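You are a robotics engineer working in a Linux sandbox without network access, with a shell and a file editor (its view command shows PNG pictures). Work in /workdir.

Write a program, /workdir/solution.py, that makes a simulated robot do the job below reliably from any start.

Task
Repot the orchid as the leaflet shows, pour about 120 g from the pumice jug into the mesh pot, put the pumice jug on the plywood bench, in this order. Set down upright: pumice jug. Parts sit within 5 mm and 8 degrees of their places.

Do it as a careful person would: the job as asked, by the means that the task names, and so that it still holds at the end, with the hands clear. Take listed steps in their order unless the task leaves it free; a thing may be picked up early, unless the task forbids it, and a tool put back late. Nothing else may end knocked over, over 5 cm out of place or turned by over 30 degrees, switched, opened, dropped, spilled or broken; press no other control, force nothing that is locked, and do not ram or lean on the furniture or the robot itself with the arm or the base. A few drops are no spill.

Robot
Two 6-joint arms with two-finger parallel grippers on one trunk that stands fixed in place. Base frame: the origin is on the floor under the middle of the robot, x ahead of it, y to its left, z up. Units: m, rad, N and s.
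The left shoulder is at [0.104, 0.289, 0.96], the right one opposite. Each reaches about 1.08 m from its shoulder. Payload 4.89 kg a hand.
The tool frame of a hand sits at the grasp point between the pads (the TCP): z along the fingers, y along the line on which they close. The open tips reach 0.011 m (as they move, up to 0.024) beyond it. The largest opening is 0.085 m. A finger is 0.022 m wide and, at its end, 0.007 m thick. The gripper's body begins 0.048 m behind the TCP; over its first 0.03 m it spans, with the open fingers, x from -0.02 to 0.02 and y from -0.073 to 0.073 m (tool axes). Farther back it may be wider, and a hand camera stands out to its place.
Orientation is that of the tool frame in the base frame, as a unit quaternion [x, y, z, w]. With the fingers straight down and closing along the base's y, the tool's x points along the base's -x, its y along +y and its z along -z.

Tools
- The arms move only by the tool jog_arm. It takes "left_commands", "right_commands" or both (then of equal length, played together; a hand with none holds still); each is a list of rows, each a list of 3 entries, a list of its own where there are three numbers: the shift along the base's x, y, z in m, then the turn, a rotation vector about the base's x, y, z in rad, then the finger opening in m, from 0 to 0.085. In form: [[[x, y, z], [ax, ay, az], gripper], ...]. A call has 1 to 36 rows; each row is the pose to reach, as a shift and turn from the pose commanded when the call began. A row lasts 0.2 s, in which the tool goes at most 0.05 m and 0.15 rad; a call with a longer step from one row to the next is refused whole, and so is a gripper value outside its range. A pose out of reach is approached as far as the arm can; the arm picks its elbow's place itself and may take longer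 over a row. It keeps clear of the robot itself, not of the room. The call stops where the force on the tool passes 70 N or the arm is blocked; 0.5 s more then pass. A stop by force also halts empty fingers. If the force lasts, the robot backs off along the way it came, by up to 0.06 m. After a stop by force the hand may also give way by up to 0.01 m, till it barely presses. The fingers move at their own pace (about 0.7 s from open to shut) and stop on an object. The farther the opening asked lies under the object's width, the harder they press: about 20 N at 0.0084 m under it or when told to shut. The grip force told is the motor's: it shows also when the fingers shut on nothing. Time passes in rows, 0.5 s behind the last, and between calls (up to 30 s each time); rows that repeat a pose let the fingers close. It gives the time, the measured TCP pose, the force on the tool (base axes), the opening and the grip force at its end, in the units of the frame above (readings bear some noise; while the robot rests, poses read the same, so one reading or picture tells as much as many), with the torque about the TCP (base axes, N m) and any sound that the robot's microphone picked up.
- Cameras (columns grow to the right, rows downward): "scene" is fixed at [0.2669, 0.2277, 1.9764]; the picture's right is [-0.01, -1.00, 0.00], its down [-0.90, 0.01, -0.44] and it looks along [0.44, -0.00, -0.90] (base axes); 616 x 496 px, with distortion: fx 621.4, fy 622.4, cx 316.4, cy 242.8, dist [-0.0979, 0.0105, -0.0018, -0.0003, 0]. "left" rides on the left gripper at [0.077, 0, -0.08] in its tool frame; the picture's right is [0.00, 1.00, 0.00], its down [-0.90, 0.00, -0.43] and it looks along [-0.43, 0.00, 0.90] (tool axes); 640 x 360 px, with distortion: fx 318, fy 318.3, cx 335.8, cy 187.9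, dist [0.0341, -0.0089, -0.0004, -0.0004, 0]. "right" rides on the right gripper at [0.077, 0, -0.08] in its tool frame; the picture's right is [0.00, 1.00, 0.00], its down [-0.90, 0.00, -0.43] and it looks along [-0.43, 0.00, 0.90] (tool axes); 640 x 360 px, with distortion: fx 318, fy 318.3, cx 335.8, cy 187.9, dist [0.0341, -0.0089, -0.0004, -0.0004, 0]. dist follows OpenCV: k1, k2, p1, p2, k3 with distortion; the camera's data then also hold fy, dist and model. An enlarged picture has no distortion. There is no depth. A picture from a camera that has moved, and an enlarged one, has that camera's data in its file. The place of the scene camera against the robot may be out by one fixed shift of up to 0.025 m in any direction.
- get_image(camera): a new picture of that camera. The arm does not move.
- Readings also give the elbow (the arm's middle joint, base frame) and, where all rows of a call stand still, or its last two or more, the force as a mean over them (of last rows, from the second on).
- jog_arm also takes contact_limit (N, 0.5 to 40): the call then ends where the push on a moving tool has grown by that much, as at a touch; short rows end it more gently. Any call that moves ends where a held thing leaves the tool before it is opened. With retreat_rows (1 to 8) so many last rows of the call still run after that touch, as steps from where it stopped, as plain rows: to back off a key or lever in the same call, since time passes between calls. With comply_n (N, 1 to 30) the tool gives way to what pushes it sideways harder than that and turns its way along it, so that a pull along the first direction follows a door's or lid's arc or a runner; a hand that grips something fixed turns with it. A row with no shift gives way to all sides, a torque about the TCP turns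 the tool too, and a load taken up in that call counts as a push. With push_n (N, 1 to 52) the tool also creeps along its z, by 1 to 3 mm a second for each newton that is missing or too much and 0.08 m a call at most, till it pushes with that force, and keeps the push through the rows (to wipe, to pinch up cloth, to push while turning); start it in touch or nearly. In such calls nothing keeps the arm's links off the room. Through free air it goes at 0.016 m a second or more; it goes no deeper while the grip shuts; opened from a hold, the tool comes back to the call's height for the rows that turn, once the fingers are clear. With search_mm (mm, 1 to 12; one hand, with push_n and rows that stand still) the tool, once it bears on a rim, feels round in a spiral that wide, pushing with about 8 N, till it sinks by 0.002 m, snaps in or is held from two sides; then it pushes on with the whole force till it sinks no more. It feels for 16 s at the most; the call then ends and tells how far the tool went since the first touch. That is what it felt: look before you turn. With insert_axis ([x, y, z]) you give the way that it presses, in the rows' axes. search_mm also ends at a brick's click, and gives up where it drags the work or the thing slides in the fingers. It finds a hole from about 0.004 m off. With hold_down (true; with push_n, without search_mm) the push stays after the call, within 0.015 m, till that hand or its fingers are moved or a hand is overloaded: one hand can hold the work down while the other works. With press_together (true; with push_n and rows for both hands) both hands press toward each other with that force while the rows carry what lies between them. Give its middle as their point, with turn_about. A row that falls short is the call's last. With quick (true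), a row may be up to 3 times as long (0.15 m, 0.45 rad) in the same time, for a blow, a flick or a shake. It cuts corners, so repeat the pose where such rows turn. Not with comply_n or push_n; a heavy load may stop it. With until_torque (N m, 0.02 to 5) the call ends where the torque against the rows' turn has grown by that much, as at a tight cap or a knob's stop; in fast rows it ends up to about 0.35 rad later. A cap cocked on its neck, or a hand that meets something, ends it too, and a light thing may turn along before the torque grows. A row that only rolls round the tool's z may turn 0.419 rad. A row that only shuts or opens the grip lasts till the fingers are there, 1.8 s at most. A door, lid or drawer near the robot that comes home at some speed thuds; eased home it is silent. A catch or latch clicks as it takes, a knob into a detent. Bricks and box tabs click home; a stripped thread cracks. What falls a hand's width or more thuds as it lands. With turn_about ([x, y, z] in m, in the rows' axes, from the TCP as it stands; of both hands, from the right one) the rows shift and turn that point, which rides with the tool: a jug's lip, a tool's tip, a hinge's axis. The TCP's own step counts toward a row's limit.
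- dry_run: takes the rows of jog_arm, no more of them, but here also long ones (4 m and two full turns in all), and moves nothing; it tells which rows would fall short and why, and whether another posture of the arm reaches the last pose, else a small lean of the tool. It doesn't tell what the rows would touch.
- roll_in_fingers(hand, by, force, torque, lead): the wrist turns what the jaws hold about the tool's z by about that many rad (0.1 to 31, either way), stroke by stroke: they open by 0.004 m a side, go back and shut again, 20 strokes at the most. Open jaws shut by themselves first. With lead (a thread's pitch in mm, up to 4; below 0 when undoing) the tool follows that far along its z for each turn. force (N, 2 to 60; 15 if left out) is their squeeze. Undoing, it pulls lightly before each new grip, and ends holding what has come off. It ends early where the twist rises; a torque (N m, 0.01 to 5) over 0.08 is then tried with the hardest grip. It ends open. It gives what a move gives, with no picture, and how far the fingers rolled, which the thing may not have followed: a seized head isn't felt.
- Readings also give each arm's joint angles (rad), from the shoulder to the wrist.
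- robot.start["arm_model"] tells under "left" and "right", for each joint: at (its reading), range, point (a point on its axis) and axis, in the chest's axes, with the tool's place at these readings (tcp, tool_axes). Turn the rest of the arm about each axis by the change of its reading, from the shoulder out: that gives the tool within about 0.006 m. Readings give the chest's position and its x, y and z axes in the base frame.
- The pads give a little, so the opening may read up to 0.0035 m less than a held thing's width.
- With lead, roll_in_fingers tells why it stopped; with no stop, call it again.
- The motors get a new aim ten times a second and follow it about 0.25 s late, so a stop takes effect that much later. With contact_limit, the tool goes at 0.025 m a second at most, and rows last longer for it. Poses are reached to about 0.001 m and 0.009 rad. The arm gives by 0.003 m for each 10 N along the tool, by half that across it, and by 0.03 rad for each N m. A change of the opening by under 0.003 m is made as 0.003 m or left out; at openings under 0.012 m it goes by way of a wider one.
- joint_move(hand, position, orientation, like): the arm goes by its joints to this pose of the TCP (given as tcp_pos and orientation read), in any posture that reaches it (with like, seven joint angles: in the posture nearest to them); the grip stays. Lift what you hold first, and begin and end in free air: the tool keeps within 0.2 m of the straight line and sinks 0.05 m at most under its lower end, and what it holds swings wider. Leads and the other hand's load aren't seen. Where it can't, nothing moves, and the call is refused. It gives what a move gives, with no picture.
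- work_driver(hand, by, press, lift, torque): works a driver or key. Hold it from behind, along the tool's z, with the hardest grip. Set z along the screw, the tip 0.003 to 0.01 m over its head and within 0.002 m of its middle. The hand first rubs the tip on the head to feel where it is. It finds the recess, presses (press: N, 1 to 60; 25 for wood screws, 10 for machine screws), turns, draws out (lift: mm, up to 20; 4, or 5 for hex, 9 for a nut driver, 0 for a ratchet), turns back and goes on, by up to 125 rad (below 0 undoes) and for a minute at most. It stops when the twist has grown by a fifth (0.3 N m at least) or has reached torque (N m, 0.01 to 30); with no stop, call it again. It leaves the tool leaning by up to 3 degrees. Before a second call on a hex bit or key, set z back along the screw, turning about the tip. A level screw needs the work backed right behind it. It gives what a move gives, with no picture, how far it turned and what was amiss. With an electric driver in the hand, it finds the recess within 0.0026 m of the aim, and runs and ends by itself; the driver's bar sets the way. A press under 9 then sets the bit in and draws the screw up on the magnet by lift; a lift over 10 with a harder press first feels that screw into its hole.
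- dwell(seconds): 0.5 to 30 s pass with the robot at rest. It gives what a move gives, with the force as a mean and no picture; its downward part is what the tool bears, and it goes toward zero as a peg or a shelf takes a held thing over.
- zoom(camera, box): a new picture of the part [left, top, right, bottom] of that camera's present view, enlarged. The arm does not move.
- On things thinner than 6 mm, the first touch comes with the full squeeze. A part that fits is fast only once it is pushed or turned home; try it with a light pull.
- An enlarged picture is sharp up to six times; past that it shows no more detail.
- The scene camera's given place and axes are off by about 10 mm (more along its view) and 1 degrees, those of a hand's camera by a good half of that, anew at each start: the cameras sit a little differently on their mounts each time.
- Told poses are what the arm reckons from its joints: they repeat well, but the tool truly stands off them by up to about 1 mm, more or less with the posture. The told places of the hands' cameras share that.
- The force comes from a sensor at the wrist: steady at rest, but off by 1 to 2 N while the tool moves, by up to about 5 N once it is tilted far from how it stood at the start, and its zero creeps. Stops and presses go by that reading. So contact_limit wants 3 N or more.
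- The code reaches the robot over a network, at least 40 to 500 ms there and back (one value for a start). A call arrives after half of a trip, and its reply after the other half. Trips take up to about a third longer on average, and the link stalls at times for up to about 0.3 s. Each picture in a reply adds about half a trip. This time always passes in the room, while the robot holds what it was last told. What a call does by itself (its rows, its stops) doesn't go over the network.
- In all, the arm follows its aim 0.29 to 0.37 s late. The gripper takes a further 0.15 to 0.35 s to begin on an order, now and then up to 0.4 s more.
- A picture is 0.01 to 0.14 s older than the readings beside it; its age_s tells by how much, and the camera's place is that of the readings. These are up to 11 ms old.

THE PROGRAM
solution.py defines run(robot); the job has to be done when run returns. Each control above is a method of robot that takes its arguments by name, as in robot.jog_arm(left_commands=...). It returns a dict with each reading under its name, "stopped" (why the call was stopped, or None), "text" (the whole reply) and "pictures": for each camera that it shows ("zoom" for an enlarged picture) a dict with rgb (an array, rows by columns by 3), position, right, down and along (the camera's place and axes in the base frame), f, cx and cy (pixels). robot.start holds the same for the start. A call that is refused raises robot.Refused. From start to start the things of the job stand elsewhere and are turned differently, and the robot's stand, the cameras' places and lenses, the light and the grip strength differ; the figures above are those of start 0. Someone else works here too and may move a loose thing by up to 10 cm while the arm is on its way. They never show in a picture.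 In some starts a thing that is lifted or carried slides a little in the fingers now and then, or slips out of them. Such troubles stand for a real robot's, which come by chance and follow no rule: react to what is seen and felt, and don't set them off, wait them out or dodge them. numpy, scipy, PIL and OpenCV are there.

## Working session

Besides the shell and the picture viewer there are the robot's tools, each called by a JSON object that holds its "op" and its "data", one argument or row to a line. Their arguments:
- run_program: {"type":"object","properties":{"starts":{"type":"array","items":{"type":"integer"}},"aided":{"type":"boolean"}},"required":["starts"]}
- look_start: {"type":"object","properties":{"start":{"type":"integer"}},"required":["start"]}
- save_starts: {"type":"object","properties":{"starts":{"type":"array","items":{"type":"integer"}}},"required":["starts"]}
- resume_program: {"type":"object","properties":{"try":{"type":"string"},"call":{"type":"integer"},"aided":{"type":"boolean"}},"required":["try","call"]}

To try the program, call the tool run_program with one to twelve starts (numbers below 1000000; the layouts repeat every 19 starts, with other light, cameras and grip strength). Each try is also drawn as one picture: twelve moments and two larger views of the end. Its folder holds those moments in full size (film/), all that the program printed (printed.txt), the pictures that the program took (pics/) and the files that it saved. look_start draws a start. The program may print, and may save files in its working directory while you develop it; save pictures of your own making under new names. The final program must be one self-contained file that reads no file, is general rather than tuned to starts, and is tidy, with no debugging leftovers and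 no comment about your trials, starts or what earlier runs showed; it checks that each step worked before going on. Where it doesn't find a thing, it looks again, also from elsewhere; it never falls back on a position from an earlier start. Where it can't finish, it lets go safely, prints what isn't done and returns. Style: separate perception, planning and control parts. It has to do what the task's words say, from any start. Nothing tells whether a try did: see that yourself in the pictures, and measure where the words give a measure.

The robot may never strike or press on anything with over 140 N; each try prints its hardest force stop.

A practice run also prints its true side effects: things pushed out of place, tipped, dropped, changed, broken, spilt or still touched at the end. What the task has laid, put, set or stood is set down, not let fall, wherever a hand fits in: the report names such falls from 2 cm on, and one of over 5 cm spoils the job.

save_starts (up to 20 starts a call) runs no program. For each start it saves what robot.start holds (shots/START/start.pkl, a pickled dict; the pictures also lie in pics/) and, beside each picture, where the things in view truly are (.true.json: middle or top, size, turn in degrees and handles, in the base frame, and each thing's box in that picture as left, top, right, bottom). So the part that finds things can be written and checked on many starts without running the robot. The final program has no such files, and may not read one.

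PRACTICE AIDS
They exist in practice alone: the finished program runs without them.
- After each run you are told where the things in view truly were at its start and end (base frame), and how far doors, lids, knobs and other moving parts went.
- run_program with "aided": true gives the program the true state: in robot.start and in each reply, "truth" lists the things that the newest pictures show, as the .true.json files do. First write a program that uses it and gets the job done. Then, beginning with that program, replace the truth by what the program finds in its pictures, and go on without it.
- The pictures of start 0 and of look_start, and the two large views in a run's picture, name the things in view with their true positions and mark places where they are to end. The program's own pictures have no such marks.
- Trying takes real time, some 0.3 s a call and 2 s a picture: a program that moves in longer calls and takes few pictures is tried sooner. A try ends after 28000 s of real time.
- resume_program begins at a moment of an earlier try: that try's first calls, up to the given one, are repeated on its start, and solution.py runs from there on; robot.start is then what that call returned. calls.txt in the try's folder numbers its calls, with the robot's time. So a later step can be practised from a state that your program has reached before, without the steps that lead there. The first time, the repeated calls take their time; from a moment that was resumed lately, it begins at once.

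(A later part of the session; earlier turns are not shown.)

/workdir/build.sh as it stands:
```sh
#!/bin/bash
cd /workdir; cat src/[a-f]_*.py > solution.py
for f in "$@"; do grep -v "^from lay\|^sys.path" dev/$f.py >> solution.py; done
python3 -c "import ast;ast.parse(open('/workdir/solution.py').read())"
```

```bash
cd /workdir; cat src/f_job.py
```

```text
# ======================================================================================
# The job
# ======================================================================================

# The right hand keeps out of the way, with its camera looking across the bench.
WATCHING = at([0.6, -0.42, 1.2], 90) @ turn(Y, -40) @ DOWN
# Once it comes near, to measure that camera by the cover pot, and the left hand makes room.
NEAR_THE_COVER = at([-0.1, -0.2, 0.34], 65) @ turn(Y, -20) @ DOWN
STANDING_ASIDE = at([0.7, 0.44, 1.2], -30) @ DOWN
# To look down into the jug, that camera goes here, counted from the jug's foot.
OVER_THE_JUG = at(0.39 * Z, 60) @ DOWN
# Until the bench has been seen, everything under this level and beyond this side counts as solid.
UNSEEN = np.array([0.3, 0.53, 1.02])
# The middle of the space in front of the arm that is searched, at the usual height of a bench.
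SEARCHED = np.array([0.75, 0.2, 0.74])
OVERVIEW = [at((x, y, z), yaw) @ turn(Y, pitch) @ DOWN for x, y, z, yaw, pitch in (
    (0.5, 0.2, 1.2, 0, 0), (0.7, 0.2, 1.15, 60, -20), (0.7, -0.05, 1.2, 90, 20),
    (0.75, 0.35, 1.2, -60, 0), (0.8, 0.45, 1.2, -90, 20), (0.8, 0.15, 1.15, -90, -20))]
# From out here the camera looks down along the leaflet, and sees the room in front of it.
FAR_OUT = [at((0.93, 0.22, 1.11), 150) @ turn(Y, 25) @ DOWN, at((1.03, 0.22, 1.09), 150) @ turn(Y, 45) @ DOWN]
# Views for measuring the camera's mount: what to look at, heading, slant and spin.
CALIBRATION = ((RISER, 70, 35, 0), (RISER, 0, 10, 0), (RISER, -70, 35, 0), (RISER, -20, 30, -110),
               (COVER, 0, 45, 0), (COVER, 0, 20, 70))
# Views for measuring a thing: distance, and the heading and slant of each.
SIDES = {COVER: (0.28, (0, 20)), RISER: (0.26, (0, 12)), MESH: (0.24, (0, 20)),
         CONE: (0.24, (45, 15), (-45, 15)), ORCHID: (0.34, (45, 35), (-30, 35)),
         CANE: (0.28, (45, 40), (-30, 40)), GAUGE: (0.2, (30, 40), (-35, 40)),
         TAG: (0.2, (30, 40), (-35, 40)), JUG: (0.28, (0, 20))}
# How much of the margin round things is given up, in turn, where there is no way otherwise.
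GIVES = (0, 0.004, 0.01)
# Places tried in turn where a thing does not go in, along and across the camera's view.
NUDGES = 0.0018 * np.array([(0, 0), (1, 0), (-1, 0), (0, 1), (0, -1), (2, 0), (-2, 0),
                            (1, 1), (1, -1), (-1, -1), (-1, 1), (3, 0), (-3, 0)])


class Bench:
    """Keeps track of where things are, and takes the hand's camera round to find out."""

    def __init__(self, arm):
        self.arm, self.places = arm, {}
        self.edges, self.clutter = UNSEEN, np.zeros((1, 3))
        self.homes, self.lost = {}, {}      # where things were first taken, and where they left the hand

    def space(self, *without, give=0.0):
        clouds = [apply(pose, part.surface) for part, pose in self.places.items() if part not in without]
        return Space(self.arm.kinematics, self.edges, clouds + [self.clutter], give)

    def seat(self, part):
        host, place = SEATS[part]
        return self.places[host] @ place

    def in_pot(self, part):
        return part != COVER and norm((spot(self.places[part]) - spot(self.places[COVER]))[:2]) < COVER_RIM

    def fallen(self, part):
        return part in FALLEN and tilt_of(self.places[part]) > (20 if self.in_pot(part) else 10)

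    def misfit(self, part):
        """How far a part is from its place, as a share of the tolerance.

        Round parts may face any way, and the tag is turned by its slot. A turn of the mesh pot shifts its tubes."""
        error = inv(self.seat(part)) @ self.places[part]
        twist = 0 if part.period <= 15 or part == TAG else abs(wrap(yaw_of(error), part.period))
        point = part.height / 2 * Z * (part in RODS)
        shift = norm(apply(error, point) - point) + (np.radians(twist) * norm(spot(CANE_TUBE)) if part == MESH else 0)
        return max(shift / SHIFT_ALLOWED, twist / TURN_ALLOWED, tilt_of(error) / TURN_ALLOWED)

    def move(self, part, goal):
        """Notes that a thing has been put down; what sits in it has come along."""
        change = goal @ inv(self.places[part])
        for other, (host, _) in SEATS.items():
            if host == part and self.in_pot(other):
                self.places[other] = change @ self.places[other]
        self.places[part] = goal

    def reach(self, poses):
        """Takes the empty hand to the first of the poses to which there is a way, and opens it."""
        for give, pose in product(GIVES, poses):
            way = self.space(give=give).route(self.arm.aim, pose, max(self.arm.opening, 0.01))
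            if way is not None:
                self.arm.travel([*way[::2], pose])
                if self.arm.opening < 0.085:
                    self.arm.grip(0.085)
                return
        raise Failed("the hand has no way to go")

    def overview(self, poses=OVERVIEW):
        views = []
        for pose in poses:
            self.reach([pose])
            views.append(self.arm.picture())
        return views

    def views(self, points, distance, sides, ignored):
        """Pictures of the points from sides given by heading, slant and spin; some things may be in the way."""
        views, middle = [], (points.min(0) + points.max(0)) / 2
        for side in sides:
            self.reach(viewpoints(self.space(), self.space(*ignored), self.arm.lens, middle, distance, *side,
                                  used=[spot(view.pose) for view in views]))
            views.append(self.arm.picture(points))
        return views

    def close_ups(self, part, distance, sides):
        return self.views(apply(self.places[part], part.surface), distance, sides,
                          (part, COVER, MESH, HOLDER, OLD_POT, RISER, CONE))

    def note(self, part, pose):
        """Keeps a measured pose. The cover pot is round, and the tag's two faces look alike."""
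        if part == COVER:
            pose = at(spot(pose))
        if part == TAG and pose[:3, 0] @ self.places.get(TAG, DOWN)[:3, 0] < 0:
            pose = pose @ turn(Z, 180)
        self.places[part] = pose
        if part == ORCHID and part not in self.homes:
            self.places[OLD_POT] = at([*spot(pose)[:2], self.level()])

    def level(self):
        return self.places[COVER][2, 3] if COVER in self.places else SEARCHED[2]

    def gap(self, part, pose):
        """How far over the bench a thing's lowest point is."""
        return apply(pose, part.surface)[:, 2].min() - self.level()

    def spots(self, part, middle, radius, ruled_out=()):
        """Places to search on the bench, without those that other things take up."""
        places = around(np.r_[middle[:2], self.level()], radius)
        places = places[(places[:, 0] > self.edges[0]) & (places[:, 1] < self.edges[1] + OVERHANG)]
        others = [spot(pose) for other, pose in self.places.items() if other not in (part, HOLDER, OLD_POT)]
        for other in [*others, *ruled_out]:
            places = places[norm((places - other)[:, :2], axis=1) > 0.035]
        return places

    def search(self, part, views, ruled_out=()):
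        """Notes the likeliest place at which a thing stands upright; the short rods stand near the cane's hole."""
        near_cane = part in (GAUGE, TAG)
        middle, radius = (spot(self.homes.get(CANE, self.places[CANE])), 0.13) if near_cane else (SEARCHED, 0.45)
        places = self.spots(part, middle, radius, ruled_out) + part.foot * Z
        self.note(part, find(LOOKS[part], part.period, views, places)[0])

    def survey(self):
        """Finds the bench and everything on it, and measures how the camera sits on the hand."""
        camera, views = self.arm.camera, self.overview()
        balance(camera, views)
        for parts in ((COVER,), (RISER, MESH)):
            for part in parts:
                self.search(part, views)
            self.places = calibrate(camera, list(product(self.places, views)), self.places)
        for part in (ORCHID, JUG, CONE, CANE, TAG):
            self.search(part, views)
        cane, tag = spot(self.places[CANE]), spot(self.places[TAG])
        self.places[GAUGE] = at((cane + tag) / 2)
        self.places[HOLDER] = at((cane + tag) / 2 - GAUGE.foot * Z, bearing(cane - tag) + 90)
        further = self.overview(FAR_OUT)
        self.edges, self.clutter = survey_bench(views, self.level(), self.places)
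        sightings = [(part, *self.close_ups(part, 0.26, [side])) for part, *side in CALIBRATION]
        better = calibrate(camera, sightings + list(product((COVER, RISER), views)), self.places)
        shift = at(spot(better[COVER]) - spot(self.places[COVER]))
        self.places = {part: better.get(part, shift @ pose) for part, pose in self.places.items()}
        self.edges, self.clutter = survey_bench(views + further, self.level(), self.places)

    def measure(self, part, aside=0):
        """Measures a thing from close by; False if it is not about where it was thought to be."""
        if self.fallen(part):
            return self.measure_fallen(part, aside)
        distance, *sides = SIDES[part]
        views = self.close_ups(part, distance, [(heading + aside, slant) for heading, slant in sides])
        guess, edges = self.places[part], bare(LOOKS[part])
        looks, radius = (edges, 0.012) if self.in_pot(part) else (LOOKS[part], 0.024)
        pose, support = find(looks, part.period, views, around(spot(guess), radius))
        if support < looks.enough + 0.1 or self.in_pot(part):
            pose, support = max([(pose, support)] + [fit(edges, views, start, plays(0.005, 0.008, 5, 5))
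                                                     for start in (pose, guess)], key=lambda pair: pair[1])
        upright = self.in_pot(part) or tilt_of(pose) < 5 and abs(self.gap(part, pose) - part.foot) < 0.009
        enough = looks.enough if upright else max(looks.enough, 0.72)       # an odd pose wants better proof
        if support < enough or part in RODS and colour_score(looks, views, pose[None], 0.001)[0] < 0:
            return False
        self.note(part, pose)
        if self.in_pot(part) and part not in (RISER, MESH):
            pose, support = fit(bare(LOOKS[MESH]), views, self.places[MESH], plays(0.002, 0.001, yaw=2))
            if support > 0.5:
                self.note(MESH, pose)
        return True

    def measure_fallen(self, part, aside):
        """As measure, from three sides; of a lying cane, the end that is easier to take counts as its top."""
        guess = self.places[part]
        middle, heading = apply(guess, part.height / 2 * Z), bearing(-guess[:3, 2]) + aside
        points = apply(guess, part.surface)
        views = self.views(np.vstack([points - 0.02, points + 0.02]), SIDES[part][0] + 0.02,
                           [(heading, 40), (heading + 70, 30), (heading - 70, 30)], [part])
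        pose, support = find_fallen(part, views, around(np.r_[middle[:2], self.level()], 0.03))
        if not credible(FALLEN[part][1], views, pose, support):
            return False
        gap = self.gap(part, pose)
        pose = at(-gap * Z) @ pose if part in RODS and gap < 0.003 else pose
        if part == CANE and tilt_of(pose) > 60:
            pose = min(pose, end_for_end(part, pose), key=partial(taking_cost, self.space(part), *PICKED_UP[part]))
        self.places[part] = pose @ turn(Z, bearing(pose[2]) if part.period <= 15 else 0)
        return True

    def look(self, part):
        """Measures a thing, from elsewhere if need be; if it is gone, searches for it upright and fallen."""
        if self.measure(part) or self.measure(part, aside=-40):
            return
        belief, ruled_out = self.places[part], []
        last = np.r_[self.lost.pop(part, spot(belief))[:2], self.level()]
        for radius, heading in ((0.22, 0), (0.4, 35)):
            views = self.overview()
            self.search(part, views, ruled_out)
            if self.measure(part):
                return
            ruled_out.append(spot(self.places[part]))
            if part in FALLEN:
                self.places[part] = belief
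                views += self.views(circle(0.4, 0, 8) + last, 0.42,
                                    [(heading + swing, 20) for swing in (0, 70, -70)], self.places)
                self.places[part] = find_fallen(part, views, self.spots(part, last, radius))[0]
                if self.measure(part):
                    return
            self.places[part] = belief
        raise Failed(f"the {part.name} is not to be found")

    def check_cover(self):
        """Looks whether the cover pot has been moved; if not, its place from the survey is the better one."""
        known = self.places[COVER]
        self.look(COVER)
        if norm(spot(self.places[COVER]) - spot(known)) < 0.004:
            self.places[COVER] = known

    def still_there(self, part):
        guess, looks = self.places[part], FALLEN[part][1] if self.fallen(part) else LOOKS[part]
        pose, support = fit(bare(looks), [self.arm.picture(apply(guess, part.surface))], guess,
                            plays(0.0015, 0.0005, yaw=1.5))
        return support > min(0.45, looks.enough - 0.1) and norm(spot(pose) - spot(guess)) < 0.004


class Hand:
    """Takes things and puts them in their places."""

    def __init__(self, arm, bench):
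        self.arm, self.bench = arm, bench
        self.plan = None            # the transfer under way while the hand holds a thing

    def choose(self, thing, offers):
        """A transfer, and the way to it, for the first offer of a handling and goals that can be carried out."""
        for give in GIVES:
            space, whole = self.bench.space(thing, give=give), self.bench.space(give=give)
            for part, goals in offers(space):
                for plan in islice(plan_transfers(space, part, self.bench.places[part], goals), 20):
                    if space.route(plan.lift[-1], plan.entry[0], part.held[1], part, plan.held) is not None:
                        way = whole.route(self.arm.aim, plan.approach[0], part.opening)
                        if way is not None:
                            return plan, way
        raise Failed(f"there is no way to move the {thing.name}")

    def get_ready(self, part, offers):
        """Takes the open hand up to a thing, and plans anew if that has been moved in the meantime."""
        unmoved = False
        for _ in range(3):
            plan, way = self.choose(part, offers)
            self.arm.opening = plan.part.opening
            self.arm.travel([*way[::2], way[-1]])
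            if unmoved or self.bench.still_there(part):
                return plan
            before = spot(self.bench.places[part])
            self.bench.look(part)
            unmoved = norm(spot(self.bench.places[part]) - before) < 0.004
        raise Failed(f"the {part.name} does not stay where it is")

    def take(self, thing, offers):
        """Grips a thing and lifts it; the fingers feel their way in."""
        plan = self.get_ready(thing, offers)
        part = plan.part
        self.bench.homes.setdefault(part, self.bench.places[part])
        arrived = self.arm.feel(plan.approach)
        if part.flat and norm(spot(self.arm.pose()) - spot(plan.approach[-1])) < 0.003:
            if arrived:
                self.arm.feel([at(-0.004 * Z) @ plan.approach[-1]], 0.001)
            rise = (self.arm.pose()[2, 3] - plan.approach[-1][2, 3]) * Z
            plan = plan.regripped(inv(at(rise) @ plan.lift[0]) @ self.bench.places[part])
        elif not arrived:
            self.arm.follow(plan.approach[:1], 0.01)
            raise Failed(f"the fingers met something on their way to the {part.name}")
        self.plan = plan
        self.arm.grip(part.squeeze)
        if not (self.arm.holds(part) and self.arm.follow(plan.lift, 0.01) and self.arm.holds(part)):
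            raise Failed(f"the {part.name} is not in the hand")

    def carry(self, tool):
        """Takes the hand with the held thing to a pose."""
        arm, part, held = self.arm, self.plan.part, self.plan.held
        for give in GIVES:
            way = self.bench.space(part, give=give).route(arm.aim, tool, arm.width() + 0.002, part, held)
            if way is not None:
                break
        else:
            raise Failed(f"there is no way to carry the {part.name}")
        arm.travel([*way[::2], way[-1]])
        if not arm.holds(part):
            raise Failed(f"the {part.name} is no longer in the hand")

    def check_grip(self):
        """Looks at the held thing, and allows for it if it has slid."""
        arm, part, held = self.arm, self.plan.part, self.plan.held
        if np.isfinite(part.slack):
            seen, support = held_pose(part, arm.picture(apply(arm.pose() @ held, part.surface)), arm.pose(), held)
            if support > 0.5 and norm(spot(seen) - spot(held)) > part.slack:
                self.plan = self.plan.regripped(seen)

    def lower(self):
        """Lowers the held thing until it rests in its place, feeling for the opening if it is blocked."""
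        arm, part, entry = self.arm, self.plan.part, self.plan.entry
        seat, path = entry[-1], entry[:-1]
        across = toward(bearing(seat[:3, 1]))
        step = 0.0015 if part in RODS else 0.005        # a rod that meets a rim is easily pushed out of the fingers
        for nudge in NUDGES * (2 if np.isfinite(part.slack) else 1):
            shift = at(nudge @ [np.cross(across, Z), across])
            free = (arm.feel(shift @ [*path, at(0.005 * Z) @ seat], step)
                    and arm.feel([shift @ at(-0.008 * Z) @ seat], 0.001))
            height = arm.pose()[2, 3] - seat[2, 3]
            if not arm.holds(part):
                break
            if not free and height < part.early:
                return
            clear = entry[0] if free else at(0.006 * Z) @ inv(shift) @ arm.pose()
            arm.follow([shift @ clear], 0.01)
            path = [clear, *(pose for pose in entry[:-1] if pose[2, 3] < clear[2, 3] - 0.003)]
        arm.follow(entry[:1], 0.01)
        raise Failed(f"the {part.name} does not go into its place")

    def put(self):
        """Carries the held thing to its goal, sets it down and draws back."""
        self.carry(self.plan.entry[0])
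        self.check_grip()
        self.lower()
        plan, self.plan = self.plan, None
        shift = at(spot(self.arm.pose()) - spot(plan.entry[-1]))
        self.bench.move(plan.part, plan.goal)
        self.arm.let_go(plan.part.release)
        self.arm.follow(shift @ plan.retreat, 0.01)

    def free(self):
        """After a mishap: puts back what is still held, or sets it down on the spot, and lets go."""
        if self.plan is None:
            return
        arm, plan = self.arm, self.plan
        if arm.holds(plan.part):
            try:
                self.plan = plan.undone()
                return self.put()
            except Failed:
                pose = arm.aim @ plan.held
                upright = at(spot(pose), yaw_of(pose)) @ inv(plan.held)
                arm.feel([upright, at(-0.3 * Z) @ upright])
        self.plan, self.bench.lost[plan.part] = None, spot(arm.pose() @ plan.held)
        arm.let_go(plan.part.opening)
        arm.feel([at(spot(plan.approach[0]) - spot(plan.approach[-1])) @ arm.aim])

    def offers(self, part, space):
        """Ways to handle a part, each with goals: its seat, or else stops on the way there."""
        bench = self.bench
        pose, seat = bench.places[part], bench.seat(part)
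        if bench.fallen(part):
            yield from rescues(space, part, pose, seat, bench.homes.get(part, seat))
            return
        if norm(spot(seat) - spot(pose)) < 0.012:
            part = replace(part, lift=0.004, entry=0.004, slack=np.inf)
        elif bench.in_pot(part):
            part = replace(part, lift=part.entry)
        yield part, [(seat, 0)]
        if np.isfinite(plan_end(space, part, seat, part.entry, part.release)[0]).any():
            yield from product([part], detours(space, part, pose, seat))

    def install(self, part):
        """Moves a part until it is seen to sit in its place; the mesh pot is set right again if it was pushed."""
        for allowed in (part.aim,) * 3 + (0.9,) * 3:
            if not self.bench.in_pot(MESH):
                self.bench.check_cover()
            self.bench.look(part)
            if self.bench.misfit(part) < allowed:
                break
            self.take(part, partial(self.offers, part))
            self.put()
        else:
            raise Failed(f"the {part.name} does not sit in its place")
        mesh = replace(MESH, aim=0.8) if self.bench.in_pot(ORCHID) else MESH     # planted, it is harder to set
        if SEATS[part][0] == MESH and self.bench.misfit(MESH) > mesh.aim:
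            self.install(mesh)


class Pouring:
    """Pours in rounds, and reads in between how far the level in the jug has sunk."""

    def __init__(self, hand, watcher):
        self.hand, self.watcher, self.arm, self.bench = hand, watcher, hand.arm, hand.bench
        self.taken, self.firm = None, False     # the transfer as the jug was taken, and whether that grip holds
        self.levels, self.stirred = [], True    # the levels read, and whether the last one is out of date

    @property
    def held(self):
        return self.hand.plan.held

    def poured(self):
        return GRAMS_A_METRE * (self.levels[0] - self.levels[-1]) if self.levels else 0.0

    def align_watcher(self):
        """Measures how the other hand's camera sits, from near and far views of things whose places are known."""
        places, sightings = self.bench.places, []
        self.bench.reach([STANDING_ASIDE])
        for pose, parts in ((places[COVER] @ NEAR_THE_COVER, [COVER]), (WATCHING, [COVER, RISER])):
            self.watcher.follow([pose])
            sightings += [(part, self.watcher.picture(apply(places[part], part.surface))) for part in parts]
        calibrate(self.watcher.camera, sightings, places, doubt=0.0005)

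    def take_jug(self):
        """Takes the jug by its handle; if that is out of reach, the jug is first moved by its rim."""
        bench, hand = self.bench, self.hand
        bench.look(JUG)
        jug = pouring_jug(bench.space(JUG), bench.places[MESH])
        if taking_cost(bench.space(JUG), jug, bench.places[JUG]) > min(grasp.cost for grasp in jug.grasps) + 1:
            hand.take(JUG, lambda space: [(JUG, jug_stations(space, jug, bench.places[COVER]))])
            hand.put()
            bench.look(JUG)
        hand.take(JUG, lambda space: [(jug, [(bench.places[JUG], 0)])])
        self.taken, self.firm = hand.plan, True

    def watch_jug(self):
        """Looks at the held jug from the side, allows for any slide, and judges the grip."""
        tool = self.arm.pose()
        seen, support = hanging_pose(self.watcher.picture(apply(tool @ self.held, JUG.surface)), tool, self.held)
        slide = norm(apply(seen, HANDLE_CORNER) - apply(self.taken.held, HANDLE_CORNER))
        if support < 0.25 or slide > 0.025 or not self.arm.holds(self.taken.part):
            raise Failed("the jug is not seen in the hand")
        self.hand.plan, self.firm = levelled(self.bench.space(JUG), self.taken, seen), slide < 0.01

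    def move_jug(self, poses, angle=4.8):
        self.arm.travel(np.array(poses) @ inv(self.held), angle)

    def show_jug(self):
        """Carries the jug to where there is room to shake it as it now sits in the hand, and gives that shake."""
        shake = shaking(self.bench.space(JUG), self.bench.places[JUG], self.held)
        self.hand.carry(shake[-1] @ inv(self.held))
        return shake

    def read_level(self):
        """Looks into the jug with the other hand's camera; pumice that has been tipped is first shaken level."""
        shake = self.show_jug()
        if self.levels:
            self.move_jug(shake, 8)
        self.watch_jug()
        shown = self.show_jug()[-1]
        views, jugs = [], []
        try:
            self.watcher.travel([at(spot(shown)) @ OVER_THE_JUG @ inv(self.watcher.lens)])
            for angle in (-8, 8, 0):
                self.move_jug([swayed(shown, angle)])
                jugs.append(self.arm.pose() @ self.held)
                views.append(self.watcher.picture(apply(shown, circle(0.06, JUG_HEIGHT, 12))))
        finally:
            self.watcher.travel([WATCHING])
        level = pumice_level(views, jugs)
        if level is not None:
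            self.levels.append(level)
            self.stirred = False

    def tip(self, tilts):
        """Rocks the jug over the pot once at each tilt, so that the grains trickle; it stops if the grip gives."""
        pot, space = self.bench.places[MESH], self.bench.space(JUG)
        roll = pouring_roll(space, pot, inv(self.taken.held))[1]
        way = [tipped(pot, tilt, roll) for tilt in (45, 55, 65, 78)]
        self.hand.carry(way[0] @ inv(self.held))
        try:
            self.move_jug(way[:3])
            for tilt in tilts:
                self.watch_jug()
                rocking = [tipped(pot, tilt, roll + rock) for rock in ROCKING]
                self.firm &= np.isfinite(space.strain(np.array(rocking) @ inv(self.held)))
                if not self.firm:
                    break
                if not self.stirred:
                    self.stirred = True
                    self.move_jug([way[3], rocking[0]])
                self.move_jug(rocking, 8.3)
        finally:
            self.move_jug(way[3 if self.stirred else 2::-1])

    def pour(self):
        """Tips the jug and reads its level in turn until enough is out; a grip that has given is renewed."""
        for _ in range(50):
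            missing = GRAMS_TO_POUR - self.poured()
            if missing < 5:
                return
            if self.hand.plan is None:
                self.take_jug()
            elif not self.firm:
                self.hand.put()
            elif self.stirred:
                self.read_level()
            else:
                self.tip(pouring_tilts(self.levels[-1], missing))
        raise Failed(f"only about {self.poured():.0f} g came out of the jug")

    def put_jug_down(self):
        if self.hand.plan is not None:
            self.hand.put()
        self.bench.look(JUG)


class Job:
    """The steps of the task, in their order."""

    def __init__(self, robot):
        self.arm, self.watcher = Arm(robot, "left"), Arm(robot, "right")
        self.bench = Bench(self.arm)
        self.hand = Hand(self.arm, self.bench)
        self.pouring = Pouring(self.hand, self.watcher)

    def get_set(self):
        self.watcher.follow([WATCHING])
        self.arm.follow(OVERVIEW[:1])

    def run(self):
        """Does the steps in order, each again after a mishap, and gives those that are not done."""
        steps = [("raising the hands", self.get_set), ("finding the things", self.bench.survey),
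                 ("getting a second view", self.pouring.align_watcher)]
        steps += [(f"placing the {part.name}", partial(self.hand.install, part)) for part in SEATS]
        steps += [("pouring the pumice", self.pouring.pour), ("setting the jug down", self.pouring.put_jug_down)]
        mishaps = 0
        while steps and mishaps < 6:
            name, step = steps[0]
            try:
                step()
                steps, mishaps = steps[1:], 0
            except (Failed, ValueError) as failure:         # the latter: a picture with nothing in it to measure
                print(f"While {name}: {failure}.")
                mishaps += 1
                with suppress(Failed):
                    self.hand.free()
        with suppress(Failed):
            self.bench.reach(OVERVIEW)
        return [name for name, _ in steps]


def run(robot):
    job = Job(robot)
    undone = job.run()
    print("Not done: " + ", ".join(undone) if undone else f"Done; about {job.pouring.poured():.0f} g were poured.")
```

```bash
cd /workdir; cat src/d_planning.py src/e_control.py
```

```text
# ======================================================================================
# Planning
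# ======================================================================================

FAR = 0.03
TRUNK = 0.195
SHOULDERS = np.array([0.175, 0.545, 0.925])
ARM_RADII = np.repeat([0.05, 0.059, 0.044], [7, 3, 7])      # the wrist, the forearm's thick end, and its tube
ROOMY = 0.008         # the outlines kept for tall things stand off the things by about this much
OVERHANG = 0.07       # how far the arm may reach beyond the bench's side
STEEPEST, ROCK = 98, 40
SHAKING = np.array([30, 60, 60, 30, 0, -33, -33, 0])
ROCKING = ROCK * np.interp(range(23), (0, 5, 6, 16, 17, 22), (0, 1, 1, -1, -1, 0))


@lru_cache(maxsize=None)
def hand_spheres(opening):
    """Rows of (x, y, z, radius) in the tool frame that cover the gripper and its camera."""
    half = opening / 2
    tip = finger_tip(opening)
    swing = 0.8 * (1 - opening / 0.085) - 0.12
    knuckle = (0.0306 + 0.0317 * np.cos(swing), -0.0835 + 0.0317 * np.sin(swing))
    joint = (half + 0.0255, tip - 0.051)
    bars = (((half + 0.0035, tip - 0.0035), (half + 0.0035, tip - 0.0035), 0.0075, 0.0035),
            ((half + 0.0035, tip - 0.0035), (half + 0.0035, tip - 0.0035), 0.0, 0.0035),
            ((half + 0.0055, tip - 0.012), (half + 0.0065, tip - 0.036), 0.005, 0.0055),
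            ((half + 0.015, tip - 0.046), joint, 0.007, 0.007),
            (joint, knuckle, 0.007, 0.007),
            ((half + 0.0075, tip - 0.0445), (0.0132, -0.0775), 0.013, 0.0065))
    rows = {(x, side * y, z, radius) for start, end, offset, radius in bars
            for y, z in line(start, end, 0.013) for x in (offset, -offset) for side in (1, -1)}
    body = [(0, y, -0.068, 0.02) for y in (-0.015, 0.015)]
    body += [(0, 0, -z, 0.041) for z in np.arange(0.1, 0.22, 0.025)]
    body += [(0.083, 0, -0.092, 0.021), (0.052, 0, -0.1, 0.016), (-0.044, 0, -0.095, 0.021)]
    return np.array(sorted(rows) + body)


class Kinematics:
    """Closed-form postures of one arm, elbow up; the right arm mirrors the left."""

    def __init__(self, start, side):
        model = start["arm_model"][side]
        point, axis = np.array(model["point"]), np.array(model["axis"])
        self.base = np.array(start["chest position"]) + point[0]
        self.mirror = np.array([1, 1 if side == "left" else -1, 1])
        self.limits = np.delete(np.array(model["range"]), 2, axis=0)
        across = axis[1]
        self.upper, self.lower = (norm(np.cross(point[b] - point[a], across))
                                  for a, b in ((1, 3), (3, 4)))
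        self.offset = abs((point[5] - point[0]) @ across)
        self.wrist = abs((point[6] - point[4]) @ axis[5])
        self.hand = abs((np.array(model["tcp"]) - point[5]) @ axis[6])

    def solve(self, poses):
        """Joint angles, spare reach (negative: none) and spheres on the arm, for each pose."""
        tool_x, tool_z = poses[..., :3, 0] * self.mirror, poses[..., :3, 2] * self.mirror
        centre = (spot(poses) - self.base) * self.mirror - self.hand * tool_z
        aside = np.clip(self.offset / norm(centre[..., :2], axis=-1), 0, 1)
        swing = np.arctan2(centre[..., 1], centre[..., 0]) + np.arcsin(aside)
        out = np.stack([np.cos(swing), np.sin(swing), 0 * swing], -1)
        across = np.cross(Z, out)
        dot = lambda a, b: np.sum(a * b, -1)
        pitch = np.arctan2(dot(tool_z, out), -tool_z[..., 2])
        link = out * np.cos(pitch)[..., None] + Z * np.sin(pitch)[..., None]
        wrist = centre - self.wrist * link + self.offset * across
        span = norm(wrist, axis=-1)
        bend = np.arccos(np.clip((span ** 2 - self.upper ** 2 - self.lower ** 2)
                                 / (2 * self.upper * self.lower), -1, 1))
        raised = np.arctan2(dot(wrist, out), wrist[..., 2]) - np.arctan2(
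            self.lower * np.sin(bend), self.upper + self.lower * np.cos(bend))
        side = np.arcsin(np.clip(dot(tool_z, across), -1, 1))
        roll = np.arctan2(dot(np.cross(link, tool_x), tool_z), -dot(link, tool_x))
        joints = np.stack([-swing, raised, bend, raised + bend + pitch, np.pi / 2 + side, roll], -1)
        slack = np.minimum(joints - self.limits[:, 0], self.limits[:, 1] - joints).min(-1)
        spare = np.min([self.upper + self.lower - 0.004 - span, (slack - 0.05) / 5,
                        (1.15 - abs(side)) / 5, (raised + 0.5) / 5], axis=0)
        elbow = self.upper * (out * np.sin(raised)[..., None] + Z * np.cos(raised)[..., None])
        balls = [centre + way * tool_z for way in (0.045, 0, -0.045)]
        balls += [centre - way * link for way in (0.05, 0.112)] + [wrist - way * across for way in (0.12, 0.07)]
        balls += [wrist + share * (elbow - wrist) for share in (-0.028, 0.06, 0.15, *np.linspace(0.3, 1, 7))]
        return joints, spare, np.stack(balls, -2) * self.mirror + self.base


class Space:
    """What stands in the way: surface points, the bench top and the robot's own body."""

    def __init__(self, arm, bench, clouds, give=0.0):
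        self.arm, self.bench, self.give = arm, bench, give      # the latter: how far things may be brushed
        self.tree = cKDTree(np.vstack(clouds))

    def from_things(self, points, radii=0.0):
        distance = self.tree.query(points, distance_upper_bound=FAR + np.max(radii))[0]
        return (distance - radii + self.give).min(-1, initial=FAR)

    def from_furniture(self, points, radii):
        below = np.maximum(points[..., 2] - self.bench[2], 0)
        before = np.maximum(self.bench[0] - points[..., 0], 0)
        beside = self.bench[1] + OVERHANG - points[..., 1]
        return (np.minimum(np.hypot(below, before), beside) - radii).min(-1, initial=FAR)

    def gaps(self, points, radii):
        return np.minimum(self.from_things(points, radii), self.from_furniture(points, radii))

    def clearances(self, poses, opening):
        """Least distances of the hand and of the arm from everything else, for each pose."""
        hand = hand_spheres(opening)
        points, arm = apply(poses, hand[:, :3]), self.arm.solve(poses)[2]
        itself = norm(points[..., -10:, None, :] - arm[..., None, 7:13, :], axis=-1).min((-1, -2)) - 0.095
        body = np.minimum(norm(arm[..., :2], axis=-1) - TRUNK, norm(np.maximum(abs(arm) - SHOULDERS, 0), axis=-1))
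        return np.array([self.gaps(points, hand[:, 3]),
                         np.min([self.from_things(arm, ARM_RADII - ROOMY), self.from_furniture(arm, ARM_RADII),
                                 itself, (body - ARM_RADII)[..., :12].min(-1)], axis=0)])

    def clearance(self, poses, opening, load=None):
        gap = self.clearances(poses, opening).min(0)
        return gap if load is None else np.minimum(gap, self.gaps(apply(poses, load), 0.004))

    def strain(self, paths):
        """Cost of reaching along each path: infinite where the arm cannot follow it."""
        joints, spare, _ = self.arm.solve(paths)
        jump = abs(np.diff(joints, axis=-2)).max((-1, -2), initial=0)
        least = spare.min(-1)
        return np.where((least < 0) | (jump > 1), np.inf, np.maximum(0, 1 - least / 0.03) ** 2)

    def price(self, paths, opening, least=0.001):
        """Cost of short ways close to things: their strain, and more the tighter they are."""
        cost = self.strain(paths)
        able = np.isfinite(cost)
        if able.any():
            gap = self.clearances(paths[able], opening).min(-1)
            cost[able] += np.where(gap < least, np.inf, 4 * np.maximum(0, 1 - gap / 0.015) ** 2).sum(0)
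        return cost

    def attitude(self, pose):
        """A tool orientation as its swing from straight down and its yaw, unwound as the wrist is."""
        axis = np.cross(-Z, pose[:3, 2])
        swing = axis / max(norm(axis), 1e-9) * np.arccos(np.clip(-pose[2, 2], -1, 1))
        facing = bearing(spot(pose) - self.arm.base)
        middle = facing + np.degrees(self.arm.solve(pose)[0][5]) * self.arm.mirror[1]
        return np.r_[swing, middle + wrap(yaw_of(rigid(rotvec=-swing) @ pose @ DOWN) - middle)]

    def path(self, stops, attitudes, pivot):
        """Poses that take the pivot, a point in the tool frame, straight from stop to stop."""
        rows = np.c_[stops, attitudes]
        scale = np.array([0.015] * 3 + [0.08] * 3 + [4.5])
        rows = np.vstack([np.linspace(a, b, 1 + max(1, int(norm((b - a) / scale))), endpoint=False)
                          for a, b in zip(rows, rows[1:])] + [rows[-1]])
        poses = np.tile(np.eye(4), (len(rows), 1, 1))
        poses[:, :3, :3] = (Rotation.from_rotvec(rows[:, 3:6]) * Rotation.from_rotvec(
            np.radians(rows[:, 6:]) * Z)).as_matrix() @ DOWN[:3, :3]
        poses[:, :3, 3] = rows[:, :3] - poses[:, :3, :3] @ pivot
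        return poses

    def route(self, start, end, opening, part=None, held=np.eye(4)):
        """The cheapest of a family of paths that go up, across and down; None if all are blocked."""
        load, pivot = None, spot(held)
        a, b = apply(start, pivot), apply(end, pivot)
        if part is not None:
            load = load_points(part, held)
            room = self.gaps(apply(start, load)[:, None], 0.004)
            load = load if room.min() > 0 else load[room > 0.02]        # where it touches already, it may brush
        first, last = self.attitude(start), self.attitude(end)
        ends = self.clearance(np.array([start, end]), opening, load)
        aside = toward(bearing(b - a) + 90)
        options = [(norm(b - a), 0, np.array([a, a, (a + b) / 2, b, b]))]
        for rise, pull, bow, share in product((0, 0.03, 0.06, 0.1, 0.15, 0.2, 0.27), (0, 0.05, 0.12, 0.22),
                                              (0, 0.06, -0.06, 0.13, -0.13), (0, 0.4)):
            top = max(a[2], b[2]) + rise
            up, over = [np.r_[p[:2], top] - pull * toward(bearing(p - self.arm.base)) for p in (a, b)]
            stops = np.array([a, up, (up + over) / 2 + bow * aside, over, b])
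            length = norm(np.diff(stops, axis=0), axis=1).sum()
            options.append((length + 0.1 * share + abs(bow), share, stops))
        best, cheapest = None, np.inf
        for length, share, stops in sorted(options, key=lambda option: option[0]):
            if length >= cheapest:
                break
            poses = self.path(stops, [first + (last - first) * part
                                      for part in (0, share, 0.5, 1 - share, 1)], pivot)
            if not np.isfinite(self.strain(poses[3:])):
                continue
            away = [norm(spot(poses) + poses[:, :3, :3] @ pivot - stop, axis=1) for stop in (a, b)]
            wish = np.min([np.full(len(poses), FAR)] + [gap + way / 2 for gap, way in zip(ends, away)], 0)
            gap = self.clearance(poses, opening, load)
            cost = length + 40 * np.maximum(0, wish - gap).max()
            if (gap > np.minimum(wish - 0.002, 0.008)).all() and cost < cheapest:
                best, cheapest = poses, cost
        return best


def viewpoints(space, blockers, camera, target, distance, heading, slant, spin=0, used=()):
    """Tool poses that aim the hand's camera at target, the nearest to the wish first.

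    The camera looks toward heading, slant away from straight down, and is rolled by spin.
    It keeps out of line with the camera places already used, so that the views add to each other."""
    overhead = turn(Z, -90) @ DOWN
    changes = np.array(list(product((0, 20, -20, 45, -45, 80, -80, 110, -110), (0, 10, -10, 20, 30),
                                    (0, 40, -40, 90, -90), (0, 0.05))))
    eyes = np.array([at(target, heading + swing) @ turn(Y, -slant - tip)
                     @ at((distance + back) * Z, spin + roll) @ overhead
                     for swing, tip, roll, back in changes])
    tools = eyes @ inv(camera)
    sight = target + (spot(eyes) - target)[:, None] * np.linspace(0.1, 1, 19)[:, None]
    cost = (abs(changes) @ [1 / 40, 1 / 15, 1 / 90, 8] + space.price(tools[:, None], 0.085, 0.02)
            + 6 * (1 - blockers.from_things(sight) / FAR))
    for eye in used:
        cost += 12 * np.maximum(0, np.cos(2 * np.radians(heading + changes[:, 0] - bearing(target - eye))))
    return [tools[k] for k in np.argsort(cost)[:8] if np.isfinite(cost[k])]


@dataclass
class Transfer:
    """Tool poses for moving a thing: in to the grip, up, down into its place, and away."""
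    part: Part
    held: np.ndarray      # the thing in the tool frame
    goal: np.ndarray
    approach: np.ndarray
    lift: np.ndarray
    entry: np.ndarray
    retreat: np.ndarray

    def undone(self):
        """The transfer that takes the thing back to where it stood."""
        return replace(self, goal=self.lift[0] @ self.held, entry=self.lift[::-1], retreat=self.approach[::-1])

    def regripped(self, held):
        """The transfer for a thing that sits in the hand otherwise than planned."""
        change = self.held @ inv(held)
        return Transfer(self.part, held, self.goal, *(
            path @ change for path in (self.approach, self.lift, self.entry, self.retreat)))


def leaning(poses, moves, axis, angles):
    """Paths on which poses move straight by a vector, while they lean about their own origin."""
    shares = np.linspace(0, 1, 7)
    paths = np.array([turn(axis, angle) for angle in np.interp(shares, (0, 1), angles)])
    paths = paths @ poses[..., None, :, :]
    paths[..., :3, 3] = spot(poses)[..., None, :] + moves[..., None, :] * shares[:, None]
    return paths


def plan_end(space, part, pose, height, opening):
    """For each turn and grasp of a thing at pose: the cost, the hand's way out, and its way up."""
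    turns = np.array([turn(Z, angle) for angle in range(0, 360, part.period)])
    tools = turns[:, None] @ np.array([grasp.tool for grasp in part.grasps])
    backs = np.array([grasp.back for grasp in part.grasps]) @ (pose @ turns)[:, :3, :3].transpose(0, 2, 1)
    axis = toward(bearing(space.arm.base - spot(pose)) + 90)
    itself = Space(space.arm, space.bench, [apply(pose, part.surface)])
    best = np.full(tools.shape[:2], np.inf)
    outs, ups = np.zeros((2, *best.shape, 7, 4, 4))
    for lean in part.leans:
        up = leaning(pose, height * Z, axis, lean) @ tools[:, :, None]
        out = leaning(up[:, :, 0], backs, axis, (0, lean[1] - lean[0]))
        cost = space.price(out, opening) + space.price(up, part.held[1]) + sum(lean) / 8
        able = np.isfinite(cost)
        if able.any():
            cost[able] += np.where(itself.clearance(out[able], opening).min(-1) < -0.004, np.inf, 0)
        better = cost < best
        best[better], outs[better], ups[better] = cost[better], out[better], up[better]
    return best, outs, ups


def plan_transfers(space, part, pose, goals):
    """Yields ways to move a thing to one of the (pose, cost) goals, the cheapest first."""
    taking, approaches, lifts = plan_end(space, part, pose, part.lift, part.opening)
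    taking += [grasp.cost for grasp in part.grasps]
    able = np.flatnonzero(np.isfinite(taking).any(0))
    taken, found = replace(part, grasps=[part.grasps[k] for k in able]), []
    for goal, extra in goals if len(able) else ():
        placing, retreats, entries = plan_end(space, taken, goal, part.entry, part.release)
        for first, (last, column) in product(range(len(taking)), np.argwhere(np.isfinite(placing))):
            k, spin = able[column], (last - first) * part.period
            swing = abs(wrap(yaw_of(goal) + spin - yaw_of(pose)))
            found.append((taking[first, k] + placing[last, column] + extra + swing / 300, first, k,
                          goal @ turn(Z, spin), entries[last, column], retreats[last, column]))
    offered = Counter()
    for cost, first, k, goal, up, out in sorted(found, key=lambda row: row[0]):
        offered[k] += 1
        if np.isfinite(cost) and offered[k] <= 3:
            yield Transfer(part, inv(turn(Z, first * part.period) @ part.grasps[k].tool), goal,
                           approaches[first, k][::-1], lifts[first, k], up[::-1], out)


def load_points(part, held):
    """A sparse cover of a held thing, in the tool frame."""
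    _, first = np.unique(np.round(part.surface / 0.012), axis=0, return_index=True)
    return apply(held, part.surface[first])


def free_places(space, part, cover):
    """Places with room all round on the bench in front of the cover pot, each with a cost for tightness."""
    places = np.array([[space.bench[0] + x, cover[1, 3] + y, space.bench[2]]
                       for x in (0.09, 0.115, 0.14, 0.18, 0.22) for y in np.arange(-0.32, 0.05, 0.03)])
    room = space.tree.query(places + 0.02 * Z)[0] - np.percentile(norm(part.surface[:, :2], axis=1), 75)
    return [(place, 40 * max(0, 0.05 - gap)) for place, gap in zip(places, room) if gap > 0.03]


def bench_goals(space, part, seat, yaws):
    """Goals for standing a thing on the bench, where it is within easy reach."""
    near = np.array([space.bench[0] + 0.15, seat[1, 3] - 0.1, space.bench[2]])
    places = sorted(free_places(space, part, seat), key=lambda pair: pair[1] + 3 * norm(pair[0] - near))
    return [(at(place - part.surface[:, 2].min() * Z, yaw), cost) for place, cost in places[:3]
            for yaw in (yaws if part.period == 360 else yaws[:1])]


def detours(space, part, pose, seat):
    """Goals on the way for a thing that cannot be taken to its seat in one go."""
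    if part == MESH:
        yield [(seat @ turn(Z, angle), abs(angle) / 100) for angle in (30, -30, 60, -60, 100, -100)]
    if part not in RODS:
        yield bench_goals(space, part, seat, yaw_of(pose) + np.array([0, 50, -50]))


def lying_goals(space, part, pose, seat):
    """Goals for laying a fallen thing down in the open, with its top toward the arm."""
    middle, low = apply(pose, part.height / 2 * Z), apply(pose, part.surface)[:, 2].min()
    goals = []
    for (place, cost), aside in product(free_places(space, part, seat), (0, 60, -60)):
        swing = bearing(space.arm.base - place) + aside - bearing(pose[:3, 2])
        goal = at(place + (middle[2] - low) * Z, swing) @ at(-middle) @ pose
        room = space.from_things(apply(goal, part.surface))
        if room > 0.02 and apply(goal, part.surface)[:, 0].min() > space.bench[0] and norm(place - middle) > 0.05:
            goals.append((goal, cost + abs(aside) / 100))
    return sorted(goals, key=lambda pair: pair[1])[:4]


def rescues(space, part, pose, seat, home):
    """Handlings and goals for a fallen thing: upright on the bench or in its hole, or else to a roomier place."""
    if part in RODS:
        upright = [(at(apply(home, 0.015 * Z) - 0.015 * Z, yaw_of(home)), 0)]
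    else:
        upright = bench_goals(space, part, seat, range(0, 360, 45))
    for goals in (upright, [(seat, 0)], lying_goals(space, part, pose, seat)):
        yield from product((part, *PICKED_UP.get(part, ())), [goals])


def tipped(pot, tilt, roll):
    """The jug tipped over the gap in front of the orchid, and rolled about its own axis."""
    lip = spot(pot) + [-0.046, -0.004, MESH_HEIGHT + np.interp(tilt, (45, 65, 85), (0.045, 0.028, 0.012))]
    return at(lip) @ turn(Y, tilt) @ at([-JUG_RIM, 0, -JUG_HEIGHT]) @ turn(Z, roll)


def pouring_roll(space, pot, tool):
    """The cost of a whole pour with the tool at that place on the jug, and the best mean roll for it."""
    rolls = np.arange(150, 211, 10)
    stages = [(45, 0), (60, 0), (80, 0), (80, ROCK), (STEEPEST, ROCK), (STEEPEST, 0), (STEEPEST, -ROCK), (80, -ROCK)]
    jugs = np.array([[tipped(pot, tilt, roll + rock) for tilt, rock in stages] for roll in rolls])
    return min(zip(space.price(jugs @ tool, 0.012) + abs(rolls - 180) / 20, rolls))


def pouring_jug(space, pot):
    """The jug with those grasps of its handle with which the arm can go through a pour."""
    grasps = [replace(grasp, cost=pouring_roll(space, pot, grasp.tool)[0]) for grasp in JUG_BY_HANDLE.grasps]
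    if all(np.isinf(grasp.cost) for grasp in grasps):
        raise Failed("there is no room to pour")
    return replace(JUG_BY_HANDLE, grasps=[grasp for grasp in grasps if np.isfinite(grasp.cost)])


def taking_cost(space, part, pose):
    return np.min(plan_end(space, part, pose, part.lift, part.opening)[0] + [grasp.cost for grasp in part.grasps])


def jug_stations(space, jug, cover):
    """Poses of the jug in which its handle can be taken for pouring, the best first."""
    stations = []
    for (place, cost), aside in product(free_places(space, jug, cover), (-40, -20, 0, 20, 40)):
        station = at(place, bearing(space.arm.base - place) + aside)
        stations.append((station, cost + abs(aside) / 80 + taking_cost(space, jug, station)))
    return sorted((station for station in stations if np.isfinite(station[1])), key=lambda pair: pair[1])[:8]


def pouring_tilts(level, missing):
    """The tilts for a round of pouring: a full jug is eased in, and the last grams come a few at a time."""
    most = np.interp(level, (0.07, 0.084), (9.4, 7))
    count = round(np.interp(missing, (5, 12, 22, 34, 60, 120), (1, 1.5, 2.5, 3.5, 6, most)))
    tilt = np.interp(level - missing / 2 / GRAMS_A_METRE, (0.012, 0.03), (96.5, 93))
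    return np.minimum(tilt, np.interp(level, (0.045, 0.07), (93, 87), left=tilt) + 2 * np.arange(count))


def levelled(space, plan, held):
    """The transfer for a jug that has swung in the hand: it comes down as nearly upright as there is room for."""
    middle = at(apply(held, JUG_HEIGHT / 2 * Z))
    for share in (0, 1 / 3, 2 / 3, 1):
        way = plan.regripped(middle @ rigid(rotvec=share * rotvec(held, plan.held)) @ inv(middle) @ held)
        if np.isfinite(space.price(np.array([way.entry, way.retreat]), plan.part.release)).all():
            break
    return replace(way, held=held)


def swayed(jug, angle):
    """The jug leant to one side, about the grip on its handle."""
    return jug @ at(HANDLE_CORNER) @ turn(X, angle) @ at(-HANDLE_CORNER)


def shaking(space, station, held):
    """Poses that shake the jug level and end upright; they are over its place, as low as there is room for."""
    for rise in (0.03, 0.05, 0.08, 0.12, 0.2):
        jugs = np.array([[swayed(at([0, shift, rise]) @ station @ turn(Z, change), side * angle) for angle in SHAKING]
                         for shift, change, side in product((0, 0.03, 0.06), (0, -15, 15, -30), (1, -1))])
        tools = jugs @ inv(held)
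        room = space.clearance(tools, 0.012, load_points(JUG, held)).min(-1) * np.isfinite(space.strain(tools))
        if room.max() > 0.012:
            return jugs[np.minimum(room, 0.018).argmax()]
    raise Failed("there is no room to look into the jug")


# ======================================================================================
# Control
# ======================================================================================

class Arm:
    """One arm with its gripper and camera. Rows count from the pose last commanded, so that is kept."""

    def __init__(self, robot, side):
        self.robot, self.side, self.reading = robot, side, robot.start
        self.aim, self.opening = self.pose(), 0.085
        self.kinematics, self.camera = Kinematics(robot.start, side), Camera()
        self.finder = View(robot.start["pictures"][side], self.camera)
        self.lens = inv(self.pose()) @ self.finder.told

    def pose(self):
        swing = Rotation.from_quat(self.reading[f"{self.side}_orientation"]).as_rotvec()
        return rigid(self.reading[f"{self.side}_tcp_pos"], swing)

    def width(self):
        return self.reading[f"{self.side}_grip_width"]

    def holds(self, part):
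        return self.opening == part.squeeze and part.held[0] <= self.width() <= part.held[1]

    def play(self, poses, **options):
        """One row for each pose; False if the arm was stopped or fell short."""
        for first in range(0, len(poses), 36):
            batch = poses[first:first + 36]
            rows = [[(spot(pose) - spot(self.aim)).tolist(), rotvec(self.aim, pose).tolist(),
                     self.opening] for pose in batch]
            try:
                self.reading = self.robot.jog_arm(**{f"{self.side}_commands": rows}, **options)
            except self.robot.Refused as refusal:
                raise Failed(f"a move was refused: {refusal}") from refusal
            self.aim = batch[-1]
            if self.reading["stopped"] or norm(spot(self.pose()) - spot(self.aim)) > 0.006:
                if self.reading["stopped"] or norm(self.reading[f"{self.side}_wrist_force"]) < 8:
                    self.aim = self.pose()      # otherwise the arm has only given way, and its aim stands
                return False
        return True

    def follow(self, poses, step=0.04, angle=4.8, **options):
        return self.play(resample([self.aim, *poses], step, angle) + [poses[-1]], **options)

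    def travel(self, poses, angle=4.8):
        """Follows poses through free air."""
        if not self.follow(poses, angle=angle):
            raise Failed(f"the arm did not get through ({self.reading['stopped'] or 'it fell short'})")

    def feel(self, poses, step=0.005):
        """Follows poses slowly; False if it touched something on the way."""
        return self.follow(poses, step, contact_limit=4)

    def grip(self, opening):
        self.opening = opening
        self.play([self.aim] * 3)

    def let_go(self, opening):
        """Opens the fingers, and eases them back if they are wedged in something."""
        before = self.width()
        self.grip(opening)
        if self.width() < opening - 0.002:
            self.grip((before + self.width()) / 2)

    def picture(self, points=None):
        """A picture from the hand's camera, enlarged to the points if there are any."""
        if points is None:
            picture = self.robot.get_image(camera=self.side)["pictures"][self.side]
        else:
            self.finder.told = self.pose() @ self.lens
            picture = self.robot.zoom(camera=self.side, box=self.finder.box(points))["pictures"]["zoom"]
        return View(picture, self.camera, finger_corners(self.pose(), self.width()))
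```

```bash
cd /workdir; ./build.sh; awk 'length>120' solution.py | wc -l; wc -l solution.py; grep -n "open(\|pickle\|truth\|print(" solution.py; python3 -m pyflakes solution.py 2>&1 | head; cp solution.py dev/final_a.txt
```

```text
0
1902 solution.py
1890:                print(f"While {name}: {failure}.")
1902:    print("Not done: " + ", ".join(undone) if undone else f"Done; about {job.pouring.poured():.0f} g were poured.")
python3.13: No module named pyflakes
```

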